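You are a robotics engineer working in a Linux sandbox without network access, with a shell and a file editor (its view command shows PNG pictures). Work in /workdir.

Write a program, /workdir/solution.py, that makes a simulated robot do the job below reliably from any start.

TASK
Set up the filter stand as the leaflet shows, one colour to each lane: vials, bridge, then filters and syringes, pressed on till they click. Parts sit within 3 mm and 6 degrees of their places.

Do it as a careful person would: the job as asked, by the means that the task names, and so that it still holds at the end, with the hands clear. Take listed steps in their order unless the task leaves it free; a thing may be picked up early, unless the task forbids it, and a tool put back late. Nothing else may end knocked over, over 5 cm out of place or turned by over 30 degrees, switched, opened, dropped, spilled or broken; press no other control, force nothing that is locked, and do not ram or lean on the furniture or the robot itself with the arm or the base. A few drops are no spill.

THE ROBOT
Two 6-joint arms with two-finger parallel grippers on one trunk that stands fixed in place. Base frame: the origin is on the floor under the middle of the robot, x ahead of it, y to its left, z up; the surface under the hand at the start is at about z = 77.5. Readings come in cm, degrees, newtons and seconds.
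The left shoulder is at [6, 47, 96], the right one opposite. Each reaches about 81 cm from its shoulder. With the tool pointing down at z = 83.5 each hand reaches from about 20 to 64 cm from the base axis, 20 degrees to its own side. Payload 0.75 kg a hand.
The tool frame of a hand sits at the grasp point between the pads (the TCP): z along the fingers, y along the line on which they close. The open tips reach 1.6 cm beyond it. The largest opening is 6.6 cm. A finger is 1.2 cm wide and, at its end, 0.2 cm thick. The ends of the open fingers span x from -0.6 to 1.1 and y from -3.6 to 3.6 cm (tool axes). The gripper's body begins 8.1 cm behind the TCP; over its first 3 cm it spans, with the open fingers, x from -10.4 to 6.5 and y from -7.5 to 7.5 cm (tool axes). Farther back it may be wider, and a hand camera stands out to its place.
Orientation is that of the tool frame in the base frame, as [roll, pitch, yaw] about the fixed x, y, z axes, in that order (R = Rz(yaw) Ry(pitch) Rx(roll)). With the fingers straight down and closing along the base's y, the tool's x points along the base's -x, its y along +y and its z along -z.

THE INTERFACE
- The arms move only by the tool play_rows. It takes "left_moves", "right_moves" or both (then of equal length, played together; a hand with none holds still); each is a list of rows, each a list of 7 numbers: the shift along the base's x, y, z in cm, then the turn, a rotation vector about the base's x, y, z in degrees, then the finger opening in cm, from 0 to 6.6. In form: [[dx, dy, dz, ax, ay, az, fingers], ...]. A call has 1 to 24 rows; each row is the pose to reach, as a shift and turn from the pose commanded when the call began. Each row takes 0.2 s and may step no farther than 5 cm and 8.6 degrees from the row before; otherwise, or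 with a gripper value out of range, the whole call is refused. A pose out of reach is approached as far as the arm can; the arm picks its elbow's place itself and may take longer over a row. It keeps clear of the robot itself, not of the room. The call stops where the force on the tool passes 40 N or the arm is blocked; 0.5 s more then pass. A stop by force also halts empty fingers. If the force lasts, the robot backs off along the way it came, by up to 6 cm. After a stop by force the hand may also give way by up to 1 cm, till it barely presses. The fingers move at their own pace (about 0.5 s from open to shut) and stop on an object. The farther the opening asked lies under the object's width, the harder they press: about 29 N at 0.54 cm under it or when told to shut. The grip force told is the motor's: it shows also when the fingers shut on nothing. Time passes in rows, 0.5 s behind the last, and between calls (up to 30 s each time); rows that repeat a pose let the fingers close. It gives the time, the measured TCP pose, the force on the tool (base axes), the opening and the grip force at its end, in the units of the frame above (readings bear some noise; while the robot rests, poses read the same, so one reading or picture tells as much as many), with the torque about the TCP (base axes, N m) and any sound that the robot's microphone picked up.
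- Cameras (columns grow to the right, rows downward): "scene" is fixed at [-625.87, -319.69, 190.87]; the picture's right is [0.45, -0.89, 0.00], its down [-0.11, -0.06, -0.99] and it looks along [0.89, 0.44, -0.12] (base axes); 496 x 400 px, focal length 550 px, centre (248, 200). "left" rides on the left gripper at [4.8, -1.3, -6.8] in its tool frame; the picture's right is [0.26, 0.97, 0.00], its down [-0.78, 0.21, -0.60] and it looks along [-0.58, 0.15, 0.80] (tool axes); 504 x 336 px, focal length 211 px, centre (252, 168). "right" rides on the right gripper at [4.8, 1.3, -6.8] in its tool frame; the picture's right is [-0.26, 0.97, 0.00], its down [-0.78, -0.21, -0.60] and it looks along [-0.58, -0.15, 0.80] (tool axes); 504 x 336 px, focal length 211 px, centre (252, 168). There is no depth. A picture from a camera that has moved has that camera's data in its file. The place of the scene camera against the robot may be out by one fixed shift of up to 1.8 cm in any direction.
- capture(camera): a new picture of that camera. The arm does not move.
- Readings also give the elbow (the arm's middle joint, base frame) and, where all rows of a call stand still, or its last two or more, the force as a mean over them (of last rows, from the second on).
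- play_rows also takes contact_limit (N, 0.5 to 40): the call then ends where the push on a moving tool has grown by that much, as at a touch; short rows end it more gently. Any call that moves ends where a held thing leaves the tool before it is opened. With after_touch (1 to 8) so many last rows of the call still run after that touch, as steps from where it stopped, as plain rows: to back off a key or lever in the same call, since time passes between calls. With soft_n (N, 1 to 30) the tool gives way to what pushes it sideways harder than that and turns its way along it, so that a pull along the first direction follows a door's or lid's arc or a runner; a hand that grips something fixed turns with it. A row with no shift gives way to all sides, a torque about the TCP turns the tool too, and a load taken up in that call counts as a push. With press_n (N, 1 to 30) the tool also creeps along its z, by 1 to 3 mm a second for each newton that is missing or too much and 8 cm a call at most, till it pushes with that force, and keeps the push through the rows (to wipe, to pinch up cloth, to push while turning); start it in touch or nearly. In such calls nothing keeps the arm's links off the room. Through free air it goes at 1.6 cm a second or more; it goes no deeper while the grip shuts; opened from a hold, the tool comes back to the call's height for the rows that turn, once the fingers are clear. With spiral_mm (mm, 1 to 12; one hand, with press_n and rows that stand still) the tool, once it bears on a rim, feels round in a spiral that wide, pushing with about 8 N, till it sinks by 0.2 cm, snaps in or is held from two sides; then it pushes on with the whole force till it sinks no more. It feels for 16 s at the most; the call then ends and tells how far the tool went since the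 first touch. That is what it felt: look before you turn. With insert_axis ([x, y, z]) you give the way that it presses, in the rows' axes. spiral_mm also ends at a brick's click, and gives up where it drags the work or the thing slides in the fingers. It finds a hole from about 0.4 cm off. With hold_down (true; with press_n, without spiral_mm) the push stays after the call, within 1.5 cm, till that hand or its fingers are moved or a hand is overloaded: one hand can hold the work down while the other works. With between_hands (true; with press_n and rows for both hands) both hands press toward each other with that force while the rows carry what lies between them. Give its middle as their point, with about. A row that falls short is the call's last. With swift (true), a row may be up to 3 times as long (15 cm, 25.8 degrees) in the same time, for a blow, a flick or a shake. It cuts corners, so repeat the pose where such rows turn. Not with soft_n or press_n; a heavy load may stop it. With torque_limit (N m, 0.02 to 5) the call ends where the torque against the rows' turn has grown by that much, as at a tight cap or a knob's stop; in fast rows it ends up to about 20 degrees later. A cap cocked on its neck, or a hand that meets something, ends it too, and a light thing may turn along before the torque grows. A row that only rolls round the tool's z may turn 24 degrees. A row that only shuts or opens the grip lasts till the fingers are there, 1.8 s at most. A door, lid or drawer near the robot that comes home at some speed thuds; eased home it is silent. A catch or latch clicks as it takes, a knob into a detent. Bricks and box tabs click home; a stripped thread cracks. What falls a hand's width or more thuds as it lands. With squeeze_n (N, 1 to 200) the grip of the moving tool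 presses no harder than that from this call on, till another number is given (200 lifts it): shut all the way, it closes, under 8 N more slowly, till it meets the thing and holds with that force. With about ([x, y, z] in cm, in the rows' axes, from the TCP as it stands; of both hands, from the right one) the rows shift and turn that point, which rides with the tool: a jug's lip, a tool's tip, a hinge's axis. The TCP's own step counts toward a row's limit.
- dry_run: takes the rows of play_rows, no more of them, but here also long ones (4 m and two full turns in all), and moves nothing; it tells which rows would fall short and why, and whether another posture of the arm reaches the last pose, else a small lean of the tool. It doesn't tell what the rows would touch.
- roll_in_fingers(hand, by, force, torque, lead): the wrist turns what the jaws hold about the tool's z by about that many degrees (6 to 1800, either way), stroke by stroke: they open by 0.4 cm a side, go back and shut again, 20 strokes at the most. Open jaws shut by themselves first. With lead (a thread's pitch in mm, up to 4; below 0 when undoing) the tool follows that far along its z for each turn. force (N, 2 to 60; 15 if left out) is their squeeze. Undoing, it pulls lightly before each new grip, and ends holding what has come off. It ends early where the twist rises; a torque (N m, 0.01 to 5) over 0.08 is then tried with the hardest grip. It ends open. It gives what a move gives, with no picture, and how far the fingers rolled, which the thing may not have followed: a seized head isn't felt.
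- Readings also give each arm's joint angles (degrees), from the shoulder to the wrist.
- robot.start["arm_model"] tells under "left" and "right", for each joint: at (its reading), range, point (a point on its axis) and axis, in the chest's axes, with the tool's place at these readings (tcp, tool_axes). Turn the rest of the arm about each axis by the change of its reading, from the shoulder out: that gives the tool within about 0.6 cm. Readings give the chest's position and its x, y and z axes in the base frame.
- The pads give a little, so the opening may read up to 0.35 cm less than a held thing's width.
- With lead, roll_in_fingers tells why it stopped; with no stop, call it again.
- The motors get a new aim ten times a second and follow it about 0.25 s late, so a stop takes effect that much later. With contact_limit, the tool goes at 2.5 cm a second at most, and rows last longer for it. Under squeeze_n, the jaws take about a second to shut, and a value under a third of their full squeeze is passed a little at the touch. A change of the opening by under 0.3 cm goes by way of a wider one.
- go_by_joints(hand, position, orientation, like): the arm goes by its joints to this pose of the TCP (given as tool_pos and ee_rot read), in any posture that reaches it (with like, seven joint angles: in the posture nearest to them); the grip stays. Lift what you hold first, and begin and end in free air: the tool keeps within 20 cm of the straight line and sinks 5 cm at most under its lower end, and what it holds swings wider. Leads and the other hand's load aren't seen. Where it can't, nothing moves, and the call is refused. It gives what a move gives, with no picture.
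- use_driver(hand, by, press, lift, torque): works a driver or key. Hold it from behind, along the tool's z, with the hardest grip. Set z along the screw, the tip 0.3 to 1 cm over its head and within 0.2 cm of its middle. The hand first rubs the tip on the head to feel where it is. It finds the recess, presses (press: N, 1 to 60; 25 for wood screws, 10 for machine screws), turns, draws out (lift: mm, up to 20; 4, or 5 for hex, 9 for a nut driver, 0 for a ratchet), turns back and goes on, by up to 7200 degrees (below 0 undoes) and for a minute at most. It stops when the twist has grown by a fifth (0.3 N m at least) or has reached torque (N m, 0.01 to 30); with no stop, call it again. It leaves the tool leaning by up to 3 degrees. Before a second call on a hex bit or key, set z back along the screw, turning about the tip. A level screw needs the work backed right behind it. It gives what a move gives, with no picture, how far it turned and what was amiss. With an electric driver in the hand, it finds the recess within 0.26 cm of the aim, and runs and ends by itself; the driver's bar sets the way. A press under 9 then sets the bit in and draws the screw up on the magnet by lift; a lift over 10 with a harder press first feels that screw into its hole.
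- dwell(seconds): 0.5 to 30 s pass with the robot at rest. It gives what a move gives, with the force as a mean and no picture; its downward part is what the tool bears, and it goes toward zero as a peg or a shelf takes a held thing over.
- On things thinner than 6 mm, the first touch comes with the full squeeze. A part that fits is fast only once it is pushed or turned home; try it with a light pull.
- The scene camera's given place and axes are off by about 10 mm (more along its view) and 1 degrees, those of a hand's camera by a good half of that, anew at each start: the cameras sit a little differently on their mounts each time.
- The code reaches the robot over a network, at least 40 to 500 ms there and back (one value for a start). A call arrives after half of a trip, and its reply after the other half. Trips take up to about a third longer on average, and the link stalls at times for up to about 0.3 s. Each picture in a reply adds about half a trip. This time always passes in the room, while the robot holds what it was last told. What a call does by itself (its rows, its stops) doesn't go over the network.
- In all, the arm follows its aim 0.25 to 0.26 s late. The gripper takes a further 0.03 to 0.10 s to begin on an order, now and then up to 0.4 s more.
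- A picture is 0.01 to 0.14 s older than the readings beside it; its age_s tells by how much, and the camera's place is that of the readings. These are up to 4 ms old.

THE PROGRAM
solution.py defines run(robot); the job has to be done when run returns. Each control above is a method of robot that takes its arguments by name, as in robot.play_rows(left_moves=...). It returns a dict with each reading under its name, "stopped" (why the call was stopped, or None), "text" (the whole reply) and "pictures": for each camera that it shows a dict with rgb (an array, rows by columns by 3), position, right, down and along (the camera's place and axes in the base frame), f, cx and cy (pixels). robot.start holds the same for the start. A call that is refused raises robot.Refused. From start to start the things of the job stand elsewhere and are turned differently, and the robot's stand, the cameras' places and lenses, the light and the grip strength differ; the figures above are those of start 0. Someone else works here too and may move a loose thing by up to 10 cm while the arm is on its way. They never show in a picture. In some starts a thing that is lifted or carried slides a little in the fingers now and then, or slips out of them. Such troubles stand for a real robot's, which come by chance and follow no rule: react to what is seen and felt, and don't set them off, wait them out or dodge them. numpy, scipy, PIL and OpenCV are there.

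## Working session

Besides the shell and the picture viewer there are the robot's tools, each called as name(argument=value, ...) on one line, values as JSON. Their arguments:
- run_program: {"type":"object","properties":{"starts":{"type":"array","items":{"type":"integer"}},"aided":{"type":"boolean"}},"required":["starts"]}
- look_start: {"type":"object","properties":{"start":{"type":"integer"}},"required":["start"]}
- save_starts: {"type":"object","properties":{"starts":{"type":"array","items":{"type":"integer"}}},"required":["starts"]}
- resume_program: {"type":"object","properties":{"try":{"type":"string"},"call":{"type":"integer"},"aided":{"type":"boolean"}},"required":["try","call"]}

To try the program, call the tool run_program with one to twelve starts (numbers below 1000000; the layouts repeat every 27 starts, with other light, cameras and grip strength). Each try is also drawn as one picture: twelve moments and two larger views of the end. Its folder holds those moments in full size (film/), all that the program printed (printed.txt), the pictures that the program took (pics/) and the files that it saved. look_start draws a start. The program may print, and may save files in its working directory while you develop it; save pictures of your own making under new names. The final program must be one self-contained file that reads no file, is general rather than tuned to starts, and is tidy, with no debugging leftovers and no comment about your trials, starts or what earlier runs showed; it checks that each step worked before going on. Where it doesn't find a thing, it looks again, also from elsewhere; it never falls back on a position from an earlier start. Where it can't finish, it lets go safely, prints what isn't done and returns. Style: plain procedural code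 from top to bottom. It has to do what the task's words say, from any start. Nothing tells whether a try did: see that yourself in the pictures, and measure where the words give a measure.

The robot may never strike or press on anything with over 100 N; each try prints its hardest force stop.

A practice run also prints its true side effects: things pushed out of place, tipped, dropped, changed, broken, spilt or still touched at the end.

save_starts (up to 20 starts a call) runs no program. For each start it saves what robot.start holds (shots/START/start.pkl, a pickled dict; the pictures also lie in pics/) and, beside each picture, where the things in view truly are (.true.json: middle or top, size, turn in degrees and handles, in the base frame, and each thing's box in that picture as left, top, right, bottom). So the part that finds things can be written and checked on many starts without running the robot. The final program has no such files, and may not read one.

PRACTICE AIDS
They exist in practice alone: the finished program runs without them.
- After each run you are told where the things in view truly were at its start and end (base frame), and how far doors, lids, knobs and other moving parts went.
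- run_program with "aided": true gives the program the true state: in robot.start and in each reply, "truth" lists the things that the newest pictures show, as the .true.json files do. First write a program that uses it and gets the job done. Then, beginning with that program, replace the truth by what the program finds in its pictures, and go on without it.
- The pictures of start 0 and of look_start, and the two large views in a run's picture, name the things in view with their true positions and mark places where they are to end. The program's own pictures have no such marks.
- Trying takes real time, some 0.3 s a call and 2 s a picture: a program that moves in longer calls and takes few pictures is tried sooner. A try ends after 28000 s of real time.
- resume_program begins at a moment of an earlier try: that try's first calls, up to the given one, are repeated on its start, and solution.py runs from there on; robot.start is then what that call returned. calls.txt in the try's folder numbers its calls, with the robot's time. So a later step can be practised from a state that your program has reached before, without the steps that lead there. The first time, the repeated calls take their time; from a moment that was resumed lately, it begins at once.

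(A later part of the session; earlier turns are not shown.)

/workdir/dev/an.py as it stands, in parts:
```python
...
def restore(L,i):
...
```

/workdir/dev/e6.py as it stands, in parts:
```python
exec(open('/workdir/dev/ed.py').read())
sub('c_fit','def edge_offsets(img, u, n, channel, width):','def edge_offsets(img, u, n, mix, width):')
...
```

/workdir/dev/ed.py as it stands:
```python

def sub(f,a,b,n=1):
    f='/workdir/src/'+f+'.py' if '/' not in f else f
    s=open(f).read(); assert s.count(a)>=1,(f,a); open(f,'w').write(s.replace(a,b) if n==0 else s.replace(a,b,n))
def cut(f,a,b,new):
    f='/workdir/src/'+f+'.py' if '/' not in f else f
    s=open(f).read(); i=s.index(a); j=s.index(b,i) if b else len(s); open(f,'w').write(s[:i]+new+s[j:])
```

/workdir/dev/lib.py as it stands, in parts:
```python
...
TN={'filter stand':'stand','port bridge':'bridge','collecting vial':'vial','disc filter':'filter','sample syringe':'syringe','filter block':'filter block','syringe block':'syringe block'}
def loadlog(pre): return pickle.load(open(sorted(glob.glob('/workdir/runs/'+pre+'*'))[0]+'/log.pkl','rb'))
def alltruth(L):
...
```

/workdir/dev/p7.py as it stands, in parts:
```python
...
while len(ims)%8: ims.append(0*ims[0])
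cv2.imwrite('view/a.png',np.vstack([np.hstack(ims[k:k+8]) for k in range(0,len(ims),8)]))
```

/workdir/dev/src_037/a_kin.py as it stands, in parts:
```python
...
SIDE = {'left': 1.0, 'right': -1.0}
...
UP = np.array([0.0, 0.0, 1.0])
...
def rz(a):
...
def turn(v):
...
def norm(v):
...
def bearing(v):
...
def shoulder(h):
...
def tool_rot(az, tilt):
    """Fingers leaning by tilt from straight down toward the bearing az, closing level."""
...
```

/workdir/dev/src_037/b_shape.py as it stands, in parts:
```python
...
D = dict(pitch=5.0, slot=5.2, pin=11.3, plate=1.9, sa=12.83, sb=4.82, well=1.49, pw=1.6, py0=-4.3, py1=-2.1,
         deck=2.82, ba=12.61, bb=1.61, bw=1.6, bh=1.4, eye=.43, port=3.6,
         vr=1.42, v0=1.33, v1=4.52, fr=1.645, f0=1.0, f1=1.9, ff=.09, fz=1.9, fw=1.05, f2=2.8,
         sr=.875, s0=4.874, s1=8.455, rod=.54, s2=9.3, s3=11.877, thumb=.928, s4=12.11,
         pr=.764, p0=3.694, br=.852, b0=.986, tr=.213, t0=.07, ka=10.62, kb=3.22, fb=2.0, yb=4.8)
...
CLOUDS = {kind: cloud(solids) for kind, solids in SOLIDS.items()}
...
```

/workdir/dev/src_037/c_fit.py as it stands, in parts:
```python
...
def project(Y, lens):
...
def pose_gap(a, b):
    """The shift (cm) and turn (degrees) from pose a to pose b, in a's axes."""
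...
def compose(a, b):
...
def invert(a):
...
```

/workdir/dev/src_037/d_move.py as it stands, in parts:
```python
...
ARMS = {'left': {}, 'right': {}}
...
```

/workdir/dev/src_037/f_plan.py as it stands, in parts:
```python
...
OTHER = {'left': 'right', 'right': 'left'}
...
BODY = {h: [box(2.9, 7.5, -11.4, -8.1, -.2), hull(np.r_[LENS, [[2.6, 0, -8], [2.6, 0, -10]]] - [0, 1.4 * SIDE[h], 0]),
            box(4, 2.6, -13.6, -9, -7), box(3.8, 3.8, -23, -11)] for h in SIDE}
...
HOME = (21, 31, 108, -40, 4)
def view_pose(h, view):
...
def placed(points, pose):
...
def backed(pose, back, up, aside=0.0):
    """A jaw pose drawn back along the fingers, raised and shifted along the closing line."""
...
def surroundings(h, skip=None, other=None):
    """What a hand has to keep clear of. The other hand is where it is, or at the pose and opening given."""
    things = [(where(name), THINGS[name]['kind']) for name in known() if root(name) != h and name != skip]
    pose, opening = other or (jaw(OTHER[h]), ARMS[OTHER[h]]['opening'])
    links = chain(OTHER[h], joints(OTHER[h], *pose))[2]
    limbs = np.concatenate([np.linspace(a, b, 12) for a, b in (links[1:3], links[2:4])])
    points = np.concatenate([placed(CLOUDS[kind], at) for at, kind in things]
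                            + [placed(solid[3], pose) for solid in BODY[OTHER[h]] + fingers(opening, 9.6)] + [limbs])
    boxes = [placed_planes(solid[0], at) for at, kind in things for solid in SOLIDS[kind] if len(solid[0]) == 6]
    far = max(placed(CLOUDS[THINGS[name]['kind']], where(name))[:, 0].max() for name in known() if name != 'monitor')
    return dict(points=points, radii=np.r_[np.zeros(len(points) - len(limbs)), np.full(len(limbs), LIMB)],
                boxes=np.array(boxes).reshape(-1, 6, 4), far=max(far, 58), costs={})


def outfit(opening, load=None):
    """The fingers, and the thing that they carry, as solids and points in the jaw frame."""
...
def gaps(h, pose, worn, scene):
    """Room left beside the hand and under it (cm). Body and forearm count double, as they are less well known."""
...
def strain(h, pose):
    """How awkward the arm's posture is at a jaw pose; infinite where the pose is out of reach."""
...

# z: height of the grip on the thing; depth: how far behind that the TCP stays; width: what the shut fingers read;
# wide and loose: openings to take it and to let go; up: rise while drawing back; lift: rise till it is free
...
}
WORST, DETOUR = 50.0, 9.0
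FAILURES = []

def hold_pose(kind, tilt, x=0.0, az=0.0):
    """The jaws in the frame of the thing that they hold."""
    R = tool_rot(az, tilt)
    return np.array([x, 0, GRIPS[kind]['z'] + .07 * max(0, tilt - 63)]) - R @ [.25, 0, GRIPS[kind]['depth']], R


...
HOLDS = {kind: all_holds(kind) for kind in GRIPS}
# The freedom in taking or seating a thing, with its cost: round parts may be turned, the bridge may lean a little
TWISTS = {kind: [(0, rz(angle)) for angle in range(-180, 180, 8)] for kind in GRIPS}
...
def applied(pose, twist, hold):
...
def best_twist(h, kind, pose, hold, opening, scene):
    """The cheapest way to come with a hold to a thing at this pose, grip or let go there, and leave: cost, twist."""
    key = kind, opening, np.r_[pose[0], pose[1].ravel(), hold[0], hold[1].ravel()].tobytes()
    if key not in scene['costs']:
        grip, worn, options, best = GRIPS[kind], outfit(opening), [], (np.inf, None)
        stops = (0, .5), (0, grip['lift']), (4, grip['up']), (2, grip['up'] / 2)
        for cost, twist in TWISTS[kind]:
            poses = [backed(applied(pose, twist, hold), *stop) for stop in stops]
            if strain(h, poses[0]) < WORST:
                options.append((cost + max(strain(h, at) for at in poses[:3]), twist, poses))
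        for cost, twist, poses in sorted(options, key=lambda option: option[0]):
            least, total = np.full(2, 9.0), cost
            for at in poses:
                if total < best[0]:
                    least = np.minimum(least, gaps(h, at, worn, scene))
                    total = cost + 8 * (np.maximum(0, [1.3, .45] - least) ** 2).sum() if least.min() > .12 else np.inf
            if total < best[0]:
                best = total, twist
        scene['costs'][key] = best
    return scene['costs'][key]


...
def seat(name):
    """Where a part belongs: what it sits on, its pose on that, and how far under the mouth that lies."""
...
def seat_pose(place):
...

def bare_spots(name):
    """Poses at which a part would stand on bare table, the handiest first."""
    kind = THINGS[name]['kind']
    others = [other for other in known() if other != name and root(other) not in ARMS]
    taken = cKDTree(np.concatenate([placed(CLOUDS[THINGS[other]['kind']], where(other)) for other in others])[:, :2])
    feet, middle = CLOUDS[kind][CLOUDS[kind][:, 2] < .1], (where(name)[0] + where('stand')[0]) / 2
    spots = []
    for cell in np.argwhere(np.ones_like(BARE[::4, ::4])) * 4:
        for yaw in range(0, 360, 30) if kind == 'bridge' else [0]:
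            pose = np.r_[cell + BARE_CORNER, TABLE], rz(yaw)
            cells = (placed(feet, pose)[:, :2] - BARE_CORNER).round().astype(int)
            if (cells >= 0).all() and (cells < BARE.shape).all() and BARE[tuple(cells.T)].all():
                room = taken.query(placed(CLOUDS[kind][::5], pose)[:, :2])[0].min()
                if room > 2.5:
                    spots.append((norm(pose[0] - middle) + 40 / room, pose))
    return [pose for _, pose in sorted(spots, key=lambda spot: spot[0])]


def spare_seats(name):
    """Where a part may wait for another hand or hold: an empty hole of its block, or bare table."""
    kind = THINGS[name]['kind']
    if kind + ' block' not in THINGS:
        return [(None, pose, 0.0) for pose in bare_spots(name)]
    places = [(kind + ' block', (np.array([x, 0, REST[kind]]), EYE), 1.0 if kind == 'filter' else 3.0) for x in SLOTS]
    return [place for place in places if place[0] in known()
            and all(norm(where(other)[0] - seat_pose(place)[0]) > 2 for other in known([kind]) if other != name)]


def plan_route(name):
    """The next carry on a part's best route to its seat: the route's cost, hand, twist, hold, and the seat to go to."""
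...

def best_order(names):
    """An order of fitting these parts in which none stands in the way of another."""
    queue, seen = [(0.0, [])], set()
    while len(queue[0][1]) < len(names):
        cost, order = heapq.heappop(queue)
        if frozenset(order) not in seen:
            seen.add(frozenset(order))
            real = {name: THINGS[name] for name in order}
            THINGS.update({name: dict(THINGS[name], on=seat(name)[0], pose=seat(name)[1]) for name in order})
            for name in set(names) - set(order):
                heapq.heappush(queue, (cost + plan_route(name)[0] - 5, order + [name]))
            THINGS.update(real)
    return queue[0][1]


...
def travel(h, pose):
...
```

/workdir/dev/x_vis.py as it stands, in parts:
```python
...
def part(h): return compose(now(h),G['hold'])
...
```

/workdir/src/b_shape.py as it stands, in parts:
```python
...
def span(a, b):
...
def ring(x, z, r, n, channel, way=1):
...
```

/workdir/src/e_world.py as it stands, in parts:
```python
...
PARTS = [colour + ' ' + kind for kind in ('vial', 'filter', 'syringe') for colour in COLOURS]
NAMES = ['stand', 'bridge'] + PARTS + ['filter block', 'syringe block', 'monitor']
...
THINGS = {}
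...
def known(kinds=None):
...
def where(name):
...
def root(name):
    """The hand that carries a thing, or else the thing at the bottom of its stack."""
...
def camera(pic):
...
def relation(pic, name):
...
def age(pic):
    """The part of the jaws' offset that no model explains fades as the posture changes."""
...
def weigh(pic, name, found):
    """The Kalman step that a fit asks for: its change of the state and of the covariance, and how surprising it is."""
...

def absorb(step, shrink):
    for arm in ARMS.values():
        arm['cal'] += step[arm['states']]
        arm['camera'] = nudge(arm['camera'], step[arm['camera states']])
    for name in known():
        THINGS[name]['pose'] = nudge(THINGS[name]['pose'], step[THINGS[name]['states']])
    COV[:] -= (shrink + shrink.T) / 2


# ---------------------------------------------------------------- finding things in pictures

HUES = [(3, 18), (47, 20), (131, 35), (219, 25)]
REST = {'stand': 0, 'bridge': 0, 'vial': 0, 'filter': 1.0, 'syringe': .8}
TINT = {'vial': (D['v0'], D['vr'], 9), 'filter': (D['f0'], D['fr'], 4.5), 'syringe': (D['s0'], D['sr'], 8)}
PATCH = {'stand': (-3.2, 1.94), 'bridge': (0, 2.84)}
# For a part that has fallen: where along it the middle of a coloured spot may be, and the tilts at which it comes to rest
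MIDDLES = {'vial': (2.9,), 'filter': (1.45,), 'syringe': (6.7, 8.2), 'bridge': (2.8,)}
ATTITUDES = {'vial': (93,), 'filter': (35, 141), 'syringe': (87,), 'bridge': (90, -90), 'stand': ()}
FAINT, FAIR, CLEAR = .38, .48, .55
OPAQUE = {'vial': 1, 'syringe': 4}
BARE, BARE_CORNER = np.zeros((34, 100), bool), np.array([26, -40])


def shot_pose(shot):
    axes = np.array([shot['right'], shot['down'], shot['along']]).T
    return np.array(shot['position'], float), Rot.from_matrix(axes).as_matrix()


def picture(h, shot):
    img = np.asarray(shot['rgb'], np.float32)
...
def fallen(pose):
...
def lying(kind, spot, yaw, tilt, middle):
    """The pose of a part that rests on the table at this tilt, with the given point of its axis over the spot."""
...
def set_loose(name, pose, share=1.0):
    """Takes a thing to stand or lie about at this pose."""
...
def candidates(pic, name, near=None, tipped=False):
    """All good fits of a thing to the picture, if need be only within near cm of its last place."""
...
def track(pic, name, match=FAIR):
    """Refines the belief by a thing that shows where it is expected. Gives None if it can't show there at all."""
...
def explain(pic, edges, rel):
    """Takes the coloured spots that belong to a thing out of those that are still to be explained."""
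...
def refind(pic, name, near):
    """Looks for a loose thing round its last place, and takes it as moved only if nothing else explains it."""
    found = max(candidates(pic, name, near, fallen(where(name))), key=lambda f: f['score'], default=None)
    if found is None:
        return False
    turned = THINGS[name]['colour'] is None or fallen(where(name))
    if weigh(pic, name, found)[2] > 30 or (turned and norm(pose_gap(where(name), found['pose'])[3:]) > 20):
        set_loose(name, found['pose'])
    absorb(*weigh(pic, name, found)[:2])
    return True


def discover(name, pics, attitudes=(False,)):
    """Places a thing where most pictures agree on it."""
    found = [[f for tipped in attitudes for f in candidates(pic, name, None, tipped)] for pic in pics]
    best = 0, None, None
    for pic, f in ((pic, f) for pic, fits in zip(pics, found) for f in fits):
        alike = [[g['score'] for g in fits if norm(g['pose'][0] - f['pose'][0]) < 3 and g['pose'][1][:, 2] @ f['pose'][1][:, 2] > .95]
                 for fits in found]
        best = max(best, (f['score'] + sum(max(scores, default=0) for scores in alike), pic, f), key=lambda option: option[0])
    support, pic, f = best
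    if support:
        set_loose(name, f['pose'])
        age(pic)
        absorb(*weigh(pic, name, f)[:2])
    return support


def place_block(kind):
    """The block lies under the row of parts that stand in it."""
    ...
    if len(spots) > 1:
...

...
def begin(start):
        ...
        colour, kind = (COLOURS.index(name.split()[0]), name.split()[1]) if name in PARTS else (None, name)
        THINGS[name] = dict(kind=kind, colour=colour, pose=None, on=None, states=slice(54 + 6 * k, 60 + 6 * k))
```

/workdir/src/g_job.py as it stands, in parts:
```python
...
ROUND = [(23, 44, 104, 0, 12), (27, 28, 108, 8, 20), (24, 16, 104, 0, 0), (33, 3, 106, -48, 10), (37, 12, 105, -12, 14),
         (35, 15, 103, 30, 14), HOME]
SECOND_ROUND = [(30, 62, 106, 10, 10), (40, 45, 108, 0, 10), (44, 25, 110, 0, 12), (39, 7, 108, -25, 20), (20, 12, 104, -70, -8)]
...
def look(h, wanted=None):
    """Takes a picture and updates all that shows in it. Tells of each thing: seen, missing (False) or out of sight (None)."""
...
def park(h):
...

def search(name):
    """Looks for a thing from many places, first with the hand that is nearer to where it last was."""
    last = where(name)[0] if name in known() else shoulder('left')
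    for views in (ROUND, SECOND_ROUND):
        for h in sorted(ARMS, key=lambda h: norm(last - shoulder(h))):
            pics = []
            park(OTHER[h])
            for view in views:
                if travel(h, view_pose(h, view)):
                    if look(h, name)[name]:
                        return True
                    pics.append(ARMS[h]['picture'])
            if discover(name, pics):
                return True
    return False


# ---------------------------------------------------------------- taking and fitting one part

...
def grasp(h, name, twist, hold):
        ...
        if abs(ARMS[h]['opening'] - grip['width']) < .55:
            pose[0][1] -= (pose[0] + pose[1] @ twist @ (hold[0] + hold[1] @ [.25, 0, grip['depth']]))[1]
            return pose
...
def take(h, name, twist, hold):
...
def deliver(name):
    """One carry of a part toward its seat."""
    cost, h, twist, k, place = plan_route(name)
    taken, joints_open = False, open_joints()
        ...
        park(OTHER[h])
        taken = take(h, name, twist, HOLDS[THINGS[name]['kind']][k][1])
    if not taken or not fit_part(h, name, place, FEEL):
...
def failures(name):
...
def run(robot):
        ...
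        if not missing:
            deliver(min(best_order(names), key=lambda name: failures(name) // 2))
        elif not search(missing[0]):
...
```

```bash
cd /workdir && python - <<'E'
exec(open('/workdir/dev/ed.py').read())
f='e_world'
sub(f,"""            absorb(step, shrink)
            explain(pic, edges, found['rel'])
            return True
    return False
""","""            absorb(step, shrink)
            explain(pic, edges, found['rel'])
            if THINGS[name]['on'] is None and THINGS[name]['kind'] in ('vial', 'filter'):
                tell_ends(pic, name, found['rel'])
            return True
    return False


def tell_ends(pic, name, rel):
    \"\"\"Sums what speaks for a part's top being its top: a vial's narrow neck, a filter's white face. Turns the belief over if need be.\"\"\"
    thing, middle = THINGS[name], MIDDLES[THINGS[name]['kind']][0] * UP
    eye = invert(rel)[0] - middle
    steep, across = eye[2] / norm(eye), rz(bearing(eye))[:, 1]

    def colours(points):
        u = project(points @ rel[1].T + rel[0], pic['lens']).astype(np.float32)
        return cv2.remap(pic['img'], u[None], None, cv2.INTER_LINEAR, borderMode=cv2.BORDER_REPLICATE)[0] + 10
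    if thing['kind'] == 'vial':
        light = [[[np.log(colours(s * r * across + span((z - .2) * UP, (z + .2) * UP)).mean()) for r in (1.26, 1.6)]
                  for s in (-1, 1)] for z in (.55, 5.35)]
        foot, neck = np.minimum(abs(np.diff(light)), .3).mean((1, 2))
        thing['ends'] += (foot - neck) * (1 - steep ** 2)
    else:
        face = colours(ring(0, D['f1'] if steep > 0 else D['f0'], .75, 16, 0)[0])
        thing['ends'] += (np.median(face.min(1) / face.max(1)) - .65) * steep
    if thing['ends'] < 0:
        thing['ends'] *= -1
        set_loose(name, compose(thing['pose'], (2 * middle, turn([180, 0, 0]))), .2)
""")
sub(f,"""    found = max(candidates(pic, name, near, fallen(where(name))), key=lambda f: f['score'], default=None)
    if found is None:
        return False
    turned = THINGS[name]['colour'] is None or fallen(where(name))
    if weigh(pic, name, found)[2] > 30 or (turned and norm(pose_gap(where(name), found['pose'])[3:]) > 20):
""","""    last = where(name)
    fits = [f for f in candidates(pic, name, near, fallen(last)) if f['pose'][1][:, 2] @ last[1][:, 2] > 0]
    if not fits:
        return False
    found = max(fits, key=lambda f: f['score'])
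    if fallen(last) or weigh(pic, name, found)[2] > 30 or (THINGS[name]['colour'] is None and abs(pose_gap(last, found['pose'])[5]) > 20):
""")
cut(f,"def discover(","def place_block(",'''def discover(name, pics, least=0.0, attitudes=(False,)):
    """Places a thing where most pictures agree on it, if their support is enough."""
    found = [[f for tipped in attitudes for f in candidates(pic, name, None, tipped)] for pic in pics]
    best = least, None, None
    for pic, f in ((pic, f) for pic, fits in zip(pics, found) for f in fits):
        alike = [[g['score'] for g in fits if norm(g['pose'][0] - f['pose'][0]) < 3 and g['pose'][1][:, 2] @ f['pose'][1][:, 2] > .95]
                 for fits in found]
        best = max(best, (f['score'] + sum(max(scores, default=0) for scores in alike), pic, f), key=lambda option: option[0])
    pic, f = best[1:]
    if f:
        set_loose(name, f['pose'])
        age(pic)
        absorb(*weigh(pic, name, f)[:2])
    return f is not None


def recover(name, pics, least):
    """Finds a thing that may have fallen in the pictures, and which way round it lies."""
    if not discover(name, pics, least, (False, True)):
        return False
    THINGS[name]['ends'] = .05 if fallen(where(name)) else .4
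    for pic in sorted(pics, key=lambda pic: norm(relation(pic, name)[0][0])):
        age(pic)
        track(pic, name)
    return True


''')
sub(f,"pose=None, on=None, states=","pose=None, on=None, ends=np.inf, states=")

f='f_plan'
sub(f,"for name in known() if name != 'monitor')","for name in known() if name != 'monitor' and not fallen(where(name)))")
cut(f,"# z: height of the grip","WORST, DETOUR",'''# z: height of the grip on the thing; depth: how far behind that the TCP stays; low: both for a fallen thing;
# width: what the shut fingers read; wide and loose: openings to take it and to let go; up: rise while drawing back;
# lift: rise till it is free; laid: the tilts at which a fallen thing may be laid down again
GRIPS = {
    'vial': dict(z=4.3, depth=.3, low=(3.9, .75), width=2.4, wide=4.8, loose=3.7, up=2, lift=3,
                 tilts=(35, 20, 46, 5, 55, 41, 28, 63), laid=(93,)),
    'bridge': dict(z=2.4, depth=.1, low=(3.3, 1.1), width=3.17, wide=5.2, loose=4.6, up=2, lift=4,
                   tilts=(20, 5, 28, -12, 38, -28, 46, -38), laid=(90,)),
    'filter': dict(z=2.0, depth=.6, low=(1.45, .8), width=3.16, wide=4.3, loose=4.1, up=2, lift=3,
                   tilts=(25, 36, 12, 45, 51, 57), laid=(35, 60, 141)),
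    'syringe': dict(z=5.7, depth=.3, low=(5.9, 1.0), width=1.54, wide=3.6, loose=3.2, up=0, lift=5.5,
                    tilts=(50, 59, 42, 68, 79), laid=(87,)),
}
''')
cut(f,"def hold_pose(","# The freedom in taking",'''def hold_pose(kind, tilt, x=0.0, az=0.0, low=False):
    """The jaws in the frame of the thing that they hold."""
    grip, R = GRIPS[kind], tool_rot(az, tilt)
    z, depth = grip['low'] if low else (grip['z'] + .07 * max(0, tilt - 63), grip['depth'])
    return np.array([x, 0, z]) - R @ [.25, 0, depth], R


def roomy(kind, options):
    """Those holds in which the thing doesn't touch the hand's body."""
    return [(cost, hold) for cost, hold in options
            if all((((CLOUDS[kind] - hold[0]) @ hold[1]) @ s[0][:, :3].T + s[0][:, 3]).max(1).min() > .6 for h in SIDE for s in BODY[h])]


def upright_holds(kind):
    """The ways to hold a standing thing, the best first, each with its cost."""
    tilts = list(enumerate(GRIPS[kind]['tilts']))
    if kind != 'bridge':
        return [(.4 * k + max(0, tilt - 60) / 4, hold_pose(kind, tilt)) for k, tilt in tilts]
    options = [(.3 * k + (x / 3.2) ** 2, hold_pose(kind, tilt, x, az)) for k, tilt in tilts
               for x in (0, -3, 3, -6, 6, -9.3, 9.3) for az in (0, 180)]
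    return sorted(roomy(kind, options), key=lambda option: option[0])


def fallen_holds(kind):
    """More ways to hold a thing that has fallen, each with the cost of fitting it so."""
    least, most = min(GRIPS[kind]['tilts']), max(GRIPS[kind]['tilts'])
    return roomy(kind, [(2 + abs(tilt - np.clip(tilt, least, most)) / 4, hold_pose(kind, tilt, low=True)) for tilt in range(-175, 180, 10)])


HOLDS = {kind: upright_holds(kind) for kind in GRIPS}
ALL_HOLDS = {kind: HOLDS[kind] + fallen_holds(kind) for kind in GRIPS}
''')
sub(f,"""            poses = [backed(applied(pose, twist, hold), *stop) for stop in stops]
            if strain(h, poses[0]) < WORST:
                options.append((cost + max(strain(h, at) for at in poses[:3]), twist, poses))
""","""            slant = pose[1][2] @ twist @ hold[1][:, 1] / .1
            if abs(slant) < 2.5 and strain(h, backed(applied(pose, twist, hold), *stops[0])) < WORST:
                poses = [backed(applied(pose, twist, hold), *stop) for stop in stops]
                options.append((cost + slant ** 2 + max(strain(h, at) for at in poses[:3]), twist, poses))
""")
cut(f,"def bare_spots(","def spare_seats(",'''def bare_spots(name, tilt=0):
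    """Poses at which a part would rest on bare table at this tilt, the handiest first."""
    kind = THINGS[name]['kind']
    others = [other for other in known() if other != name and root(other) not in ARMS]
    taken = cKDTree(np.concatenate([placed(CLOUDS[THINGS[other]['kind']], where(other)) for other in others])[:, :2])
    middle, spots = (where(name)[0] + where('stand')[0])[:2] / 2, []
    for spot in np.argwhere(np.ones_like(BARE[::4, ::4])) * 4 + BARE_CORNER:
        for yaw in range(0, 360, 30) if tilt or kind == 'bridge' else [0]:
            pose = lying(kind, spot, yaw, tilt, MIDDLES[kind][0])
            points = placed(CLOUDS[kind][::3], pose)[:, :2]
            cells = (points - BARE_CORNER).round().astype(int)
            if (cells >= 0).all() and (cells < BARE.shape).all() and BARE[tuple(cells.T)].all():
                room = taken.query(points)[0].min()
                if room > 2.5:
                    spots.append((norm(spot - middle) + 40 / room, pose))
    return [pose for _, pose in sorted(spots, key=lambda spot: spot[0])]


''')
sub(f,"def best_order(",'''def plan_righting(name):
    """As plan_route, for a fallen part. Its route may also lead over handier ways of lying on the table."""
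    kind, goal, spares = THINGS[name]['kind'], seat_pose(seat(name)), spare_seats(name)[:6]
    scenes = {h: surroundings(h, name, (view_pose(OTHER[h], HOME), 6.6)) for h in ARMS}
    moves = list(itertools.product(ARMS, range(len(ALL_HOLDS[kind]))))
    places = [seat(name)] + spares + [(None, pose, 0.0) for tilt in GRIPS[kind]['laid'] for pose in bare_spots(name, tilt)[:48]]

    def ways(pose):
        return [best_twist(h, kind, pose, ALL_HOLDS[kind][k][1], GRIPS[kind]['wide'], scenes[h]) for h, k in moves]
    costs = np.array([[way[0] for way in ways(seat_pose(place))] for place in places])
    costs[0] += [ALL_HOLDS[kind][k][0] for h, k in moves]
    onward = np.r_[0, np.full(len(places) - 1, np.inf)]
    for _ in range(3):
        onward[1:] = DETOUR + (costs[1:] + (costs + onward[:, None]).min(0)).min(1)
    first = ways(where(name))
    total = costs + onward[:, None] + [way[0] + 4 * FAILURES.count((name, *move)) for way, move in zip(first, moves)]
    i, j = np.unravel_index(total.argmin(), total.shape)
    return total[i, j], moves[j][0] if np.isfinite(total[i, j]) else None, first[j][1], moves[j][1], places[i]


def best_order(''')
sub(f,"goal, spares = THINGS[name]['kind'], seat_pose(seat(name)), spare_seats(name)[:6]","spares = THINGS[name]['kind'], spare_seats(name)[:6]")

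f='g_job'
cut(f,"def search(","# ---------------------------------------------------------------- taking and",'''def search(name):
    """Looks for a thing from many places, first with the hand that is nearer to where it last was."""
    last, pics = where(name)[0] if name in known() else shoulder('left'), []
    for views in (ROUND, SECOND_ROUND):
        for h in sorted(ARMS, key=lambda h: norm(last - shoulder(h))):
            park(OTHER[h])
            for view in views:
                if travel(h, view_pose(h, view)):
                    if look(h, name)[name]:
                        return True
                    pics.append(ARMS[h]['picture'])
            if recover(name, pics, 130):
                return True
    return recover(name, pics, 45)


''')
sub(f,"""(hold[0] + hold[1] @ [.25, 0, grip['depth']]))[1]""","""hold[0])[1]""")
sub(f,"cost, h, twist, k, place = plan_route(name)","cost, h, twist, k, place = plan_righting(name) if fallen(where(name)) else plan_route(name)")
sub(f,"take(h, name, twist, HOLDS[","take(h, name, twist, ALL_HOLDS[")
sub(f,"""            deliver(min(best_order(names), key=lambda name: failures(name) // 2))""","""            tipped = [name for name in names if fallen(where(name))]
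            order = tipped + best_order([name for name in names if name not in tipped])
            deliver(min(order, key=lambda name: failures(name) // 2))""")
E
cat > dev/p8.py <<'E'
# recover + plan on the drop runs, each fallen part on its own
exec(open('/workdir/dev/an.py').read())
for tag in sys.argv[1:]:
    L=loadlog('038_start'+tag); i0=len(L)-48; T=alltruth(L[i0:]); j=restore(L,len(L)-1); BARE[:]=L[j][2]['belief'][3]
    lost=[n for n in PARTS+['bridge'] if n not in known()]; pics=[]
    for i in range(i0,len(L)):
        if L[i][0]=='capture':
            h=L[i][1]['camera']; pic=picture(h,L[i][2]['pictures'][h]); pics.append(pic)
            for n in known():
                if n!='monitor' and norm(where(n)[0]-camera(pic)[0])<55: age(pic); track(pic,n)
    base={n:dict(t) for n,t in THINGS.items()}
    for n in lost:
        if n=='bridge': continue
        THINGS.update({m:dict(t) for m,t in base.items()}); kind=THINGS[n]['kind']
        if not recover(n,pics,45): print(tag,n,'not found'); continue
        p,R=where(n); c=p+R[:,2]*{'vial':2.85,'filter':1.4,'syringe':6.1,'bridge':1.8}[kind]
        x=min([x for x in T if TN.get(x['name'])==kind],key=lambda x:norm(c-x['centre']))
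        out='%s %-14s at %s err %.1f tilt %.0f/%d ends %.1f'%(tag,n,c.round(),norm(c-x['centre']),np.degrees(np.arccos(R[2,2])),x['tilt'],THINGS[n]['ends'])
        for k in GRIPS:
            if k==kind: break
            for m in NAMES:
                if THINGS[m]['kind']==k: THINGS[m].update(on=seat(m)[0],pose=seat(m)[1])
        for leg in range(4):
            if not fallen(where(n)): break
            t=time.time(); cost,h,tw,k,pl=plan_righting(n)
            if not h: out+=' | NO PLAN'; break
            H=ALL_HOLDS[kind][k][1][1]; g=seat_pose(pl)
            out+=' | %.0f %s th%.0f -> %s %s t%.0f (%.0fs)'%(cost,h[0],np.degrees(np.arctan2(H[0,2],-H[2,2])),pl[0],g[0][:2].round(),np.degrees(np.arccos(min(1,g[1][2,2]))),time.time()-t)
            THINGS[n]['pose']=g
        print(out,flush=True)
E
(timeout 560 python dev/p8.py 162 163 165 166 > /tmp/p1a.txt 2>&1 &  timeout 560 python dev/p8.py 168 170 173 175 > /tmp/p1b.txt 2>&1; wait; cat /tmp/p1a.txt /tmp/p1b.txt | cut -c1-240)
```

```text
162 red vial       at [46. 44. 80.] err 0.5 tilt 73/72 ends 1.5 | 2 l th35 -> stand [52. 15.] t0 (16s)
162 green vial     at [54. 28. 80.] err 0.5 tilt 0/0 ends 1.4
162 red filter     at [41. -0. 80.] err 0.9 tilt 1/0 ends 3.0
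162 green filter   at [46.  5. 80.] err 0.9 tilt 1/0 ends 2.8
162 red syringe    at [57.  2. 79.] err 0.3 tilt 86/87 ends 0.1 | NO PLAN
162 blue syringe   at [53. 25. 79.] err 0.6 tilt 87/87 ends 0.1 | 10 l th85 -> blue filter [67. 17.] t0 (16s)
163 red vial       at [55.  4. 81.] err 0.4 tilt 92/93 ends 1.3 | 17 r th135 -> None [27.  4.] t93 (21s) | 4 l th65 -> stand [53.  6.] t0 (22s)
163 blue vial      at [47. -7. 79.] err 0.4 tilt 92/93 ends 0.8 | NO PLAN
163 red filter     at [ 50. -20.  79.] err 0.5 tilt 141/141 ends 1.7 | NO PLAN
163 yellow filter  at [ 49. -16.  79.] err 0.6 tilt 36/35 ends 2.5 | 11 r th36 -> bridge [53.  1.] t0 (53s)
163 red syringe    at [35. -7. 80.] err 0.4 tilt 76/75 ends 0.1 | 2 r th59 -> red filter [53.  6.] t0 (18s)
163 blue syringe not found
165 red vial       at [55. 27. 80.] err 0.2 tilt 179/180 ends 0.2 | 20 l th145 -> None [39. 39.] t93 (17s) | 3 l th55 -> stand [48. 31.] t0 (17s)
165 green vial     at [53. 42. 79.] err 0.2 tilt 92/93 ends 1.1 | 14 l th75 -> None [31. 48.] t93 (17s) | 4 l th55 -> stand [45. 22.] t0 (17s)
165 red filter     at [45. 24. 81.] err 0.1 tilt 35/35 ends 3.1 | NO PLAN
165 blue filter    at [59.  8. 78.] err 1.4 tilt 47/141 ends 0.0 | NO PLAN
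165 red syringe    at [60. 20. 79.] err 0.4 tilt 85/87 ends 0.1 | 22 l th105 -> None [34. 51.] t87 (16s) | 1 l th50 -> red filter [48. 31.] t0 (15s)
168 yellow vial    at [35.  8. 79.] err 0.2 tilt 94/93 ends 1.3 | 8 l th65 -> stand [59. 21.] t0 (19s)
168 blue vial      at [48. 36. 80.] err 0.5 tilt 1/0 ends 1.5
168 red filter     at [58. 17. 80.] err 0.3 tilt 3/8 ends 2.7
168 blue filter    at [65. -1. 78.] err 17.0 tilt 31/0 ends 0.1 | NO PLAN
168 green syringe  at [62.  1. 79.] err 0.4 tilt 86/87 ends 0.1 | NO PLAN
168 blue syringe   at [57. -1. 80.] err 0.3 tilt 72/73 ends 0.1 | NO PLAN
170 red vial not found
170 yellow vial    at [29.  1. 79.] err 0.3 tilt 94/93 ends 1.2 | 3 l th55 -> stand [51. -7.] t0 (21s)
170 red filter     at [ 51. -17.  80.] err 0.6 tilt 0/0 ends 1.7
170 green filter   at [ 49. -25.  79.] err 0.6 tilt 141/141 ends 0.2 | 33 r th-175 -> None [ 34. -11.] t141 (52s) | 11 r th105 -> None [ 33. -11.] t60 (50s) | 1 r th36 -> bridge [ 50. -12.] t0 (51s)
170 green syringe  at [ 64. -17.  79.] err 0.7 tilt 87/87 ends 0.1 | 18 r th105 -> None [ 37. -14.] t87 (17s) | 1 r th50 -> green filter [ 50. -12.] t0 (17s)
170 blue syringe   at [47. -8. 80.] err 0.5 tilt 90/89 ends 0.1 | 23 r th-125 -> None [ 34. -15.] t87 (17s) | 1 r th59 -> blue filter [ 50. -17.] t0 (17s)
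173 red vial       at [53. 13. 79.] err 0.5 tilt 92/93 ends 1.8 | 12 l th-45 -> None [46. 16.] t0 (15s)
173 blue vial      at [48. 17. 79.] err 0.5 tilt 92/93 ends 1.4 | 17 l th55 -> None [42. 12.] t0 (15s)
173 green filter   at [ 54. -10.  79.] err 0.5 tilt 33/35 ends 2.7 | 2 r th45 -> bridge [60. -0.] t0 (40s)
173 blue filter    at [ 56. -14.  79.] err 0.6 tilt 34/35 ends 1.9 | 5 r th57 -> bridge [65. -1.] t0 (40s)
```

```bash
cd /workdir && cat > dev/p9.py <<'E'
# why no first grip?
exec(open('/workdir/dev/an.py').read())
ims=[]
for spec in sys.argv[1:]:
    tag,n=spec.split(':')
    L=loadlog('038_start'+tag); i0=len(L)-48; T=alltruth(L[i0:]); j=restore(L,len(L)-1); BARE[:]=L[j][2]['belief'][3]; pics=[]
    for i in range(i0,len(L)):
        if L[i][0]=='capture':
            h=L[i][1]['camera']; pic=picture(h,L[i][2]['pictures'][h]); pics.append(pic)
            for m in known():
                if m!='monitor' and norm(where(m)[0]-camera(pic)[0])<55: age(pic); track(pic,m)
    recover(n,pics,45); kind=THINGS[n]['kind']; print(spec,where(n)[0],bearing(where(n)[1][:,2]))
    for h in ARMS:
        sc=surroundings(h,n,(view_pose(OTHER[h],HOME),6.6)); R=[]
        for c,hold in ALL_HOLDS[kind]:
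            for _,tw in TWISTS[kind]:
                g=applied(where(n),tw,hold)
                if abs(g[1][2,1])<.25 and g[1][2,2]<-.4:
                    s=max(strain(h,backed(g,*st)) for st in((0,.5),(0,GRIPS[kind]['lift']),(4,GRIPS[kind]['up'])))
                    if s<1e9:
                        gg=gaps(h,backed(g,0,.5),outfit(GRIPS[kind]['wide']),sc); s2=dict(sc,far=99); g2=gaps(h,backed(g,0,.5),outfit(GRIPS[kind]['wide']),s2); g3=gaps(h,backed(g,0,.5),outfit(GRIPS[kind]['width']+1.0),s2)
                        R.append((round(min(gg),2),round(min(g2),2),round(min(g3),2),round(s),round(np.degrees(np.arctan2(hold[1][0,2],-hold[1][2,2])))))
        print('  ',h,'far %.0f'%sc['far'],len(R),[tuple(map(float,r)) for r in sorted(R,reverse=True)[:2]],[tuple(map(float,r)) for r in sorted(R,key=lambda r:-r[2])[:2]])
    im=np.full((450,400,3),255,np.uint8)
    for m in known():
        for p in placed(CLOUDS[THINGS[m]['kind']],where(m)): cv2.circle(im,(int(200-(p[1]-where(n)[0][1])*8),int(680-p[0]*8)),1,(0,0,255) if m==n else (90,90,90),-1)
    for x in T:
        if 'leaflet' in x['name']:
            print('   leaflet',x); a=rz(x['yaw'])
            for p in [np.array(x['centre'])+a@[u*x['size'][0]/2,v*x['size'][1]/2,0] for u in np.linspace(-1,1,15) for v in np.linspace(-1,1,15)]: cv2.circle(im,(int(200-(p[1]-where(n)[0][1])*8),int(680-p[0]*8)),1,(255,0,0),-1)
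    cv2.putText(im,spec,(3,14),0,.5,(0,0,0)); ims.append(im)
while len(ims)%3: ims.append(0*ims[0])
cv2.imwrite('view/a.png',np.vstack([np.hstack(ims[k:k+3]) for k in range(0,len(ims),3)]))
E
python dev/p9.py "162:red syringe" "163:blue vial" "163:red filter" "165:blue filter" "168:green syringe" "168:blue syringe"; tail -n 5 /tmp/p1a.txt /tmp/p1b.txt | cut -c1-200
```

```text
162:red syringe [51.09  2.91 78.11] -5.958317060225044
   left far 73 24 [(-1.0, -1.0, -0.94, 5.0, -105.0), (-1.13, -1.13, -0.84, 0.0, 115.0)] [(-1.16, -1.16, -0.84, 0.0, -115.0), (-1.13, -1.13, -0.84, 0.0, 115.0)]
   right far 73 0 [] []
   leaflet {'name': 'filter leaflet', 'centre': [72.6, 49.6, 90.8], 'size': [42.0, 19.3, 26.5], 'yaw': -90.0, 'tilt': 0, 'foot_top_z': [77.5, 104.0]}
163:blue vial [47.25 -4.58 78.85] -102.41499753645489
   left far 66 10 [(-0.34, -0.34, -0.22, 4.0, 145.0), (-0.39, -0.39, -0.17, 5.0, 135.0)] [(-0.5, -0.5, 0.13, 1.0, 125.0), (-0.55, -0.55, 0.04, 1.0, 135.0)]
   right far 66 82 [(-0.33, -0.33, -0.31, 1.0, 85.0), (-0.33, -0.33, -0.34, 0.0, 63.0)] [(-0.53, -0.53, 0.08, 1.0, 95.0), (-0.55, -0.55, 0.07, 0.0, 85.0)]
   leaflet {'name': 'filter leaflet', 'centre': [81.2, 19.8, 90.8], 'size': [42.0, 19.3, 26.5], 'yaw': -102.0, 'tilt': 0, 'foot_top_z': [77.5, 104.0]}
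163:red filter [ 50.04 -20.91  79.94] 118.37866093223043
   left far 66 0 [] []
   right far 66 148 [(-0.03, -0.03, -0.1, 0.0, 135.0), (-0.08, -0.08, -0.15, 0.0, -125.0)] [(-0.11, -0.11, -0.04, 0.0, 145.0), (-0.11, -0.11, -0.08, 0.0, 155.0)]
   leaflet {'name': 'filter leaflet', 'centre': [81.2, 19.8, 90.8], 'size': [42.0, 19.3, 26.5], 'yaw': -102.0, 'tilt': 0, 'foot_top_z': [77.5, 104.0]}
165:blue filter [58.37  7.31 76.79] 10.997177944732424
   left far 65 24 [(-0.57, -0.57, -0.55, 0.0, 65.0), (-0.59, -0.59, -0.57, 0.0, 75.0)] [(-0.57, -0.57, -0.55, 0.0, 65.0), (-0.59, -0.59, -0.57, 0.0, 75.0)]
   right far 65 0 [] []
   leaflet {'name': 'filter leaflet', 'centre': [75.0, 49.0, 90.8], 'size': [42.0, 19.3, 26.5], 'yaw': -87.0, 'tilt': 0, 'foot_top_z': [77.5, 104.0]}
168:green syringe [56.48 -2.23 78.17] 27.32301067074984
   left far 68 0 [] []
   right far 68 7 [(-0.53, -0.53, -0.53, 4.0, 135.0), (-0.57, -0.57, -0.57, 5.0, 145.0)] [(-0.53, -0.53, -0.53, 4.0, 135.0), (-0.57, -0.57, -0.57, 5.0, 145.0)]
168:blue syringe [52.69  2.87 78.02] -36.569586123654474
   left far 68 14 [(-0.37, -0.37, -0.37, 1.0, 105.0), (-0.43, -0.43, -0.33, 4.0, -105.0)] [(-0.57, -0.57, -0.27, 3.0, 105.0), (-0.43, -0.43, -0.33, 4.0, -105.0)]
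   right far 68 0 [] []
==> /tmp/p1a.txt <==
165 red vial       at [55. 27. 80.] err 0.2 tilt 179/180 ends 0.2 | 20 l th145 -> None [39. 39.] t93 (17s) | 3 l th55 -> stand [48. 31.] t0 (17s)
165 green vial     at [53. 42. 79.] err 0.2 tilt 92/93 ends 1.1 | 14 l th75 -> None [31. 48.] t93 (17s) | 4 l th55 -> stand [45. 22.] t0 (17s)
165 red filter     at [45. 24. 81.] err 0.1 tilt 35/35 ends 3.1 | NO PLAN
165 blue filter    at [59.  8. 78.] err 1.4 tilt 47/141 ends 0.0 | NO PLAN
165 red syringe    at [60. 20. 79.] err 0.4 tilt 85/87 ends 0.1 | 22 l th105 -> None [34. 51.] t87 (16s) | 1 l th50 -> red filter [48. 31.] t0 (15s)

==> /tmp/p1b.txt <==
170 blue syringe   at [47. -8. 80.] err 0.5 tilt 90/89 ends 0.1 | 23 r th-125 -> None [ 34. -15.] t87 (17s) | 1 r th59 -> blue filter [ 50. -17.] t0 (17s)
173 red vial       at [53. 13. 79.] err 0.5 tilt 92/93 ends 1.8 | 12 l th-45 -> None [46. 16.] t0 (15s)
173 blue vial      at [48. 17. 79.] err 0.5 tilt 92/93 ends 1.4 | 17 l th55 -> None [42. 12.] t0 (15s)
173 green filter   at [ 54. -10.  79.] err 0.5 tilt 33/35 ends 2.7 | 2 r th45 -> bridge [60. -0.] t0 (40s)
173 blue filter    at [ 56. -14.  79.] err 0.6 tilt 34/35 ends 1.9 | 5 r th57 -> bridge [65. -1.] t0 (40s)
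```

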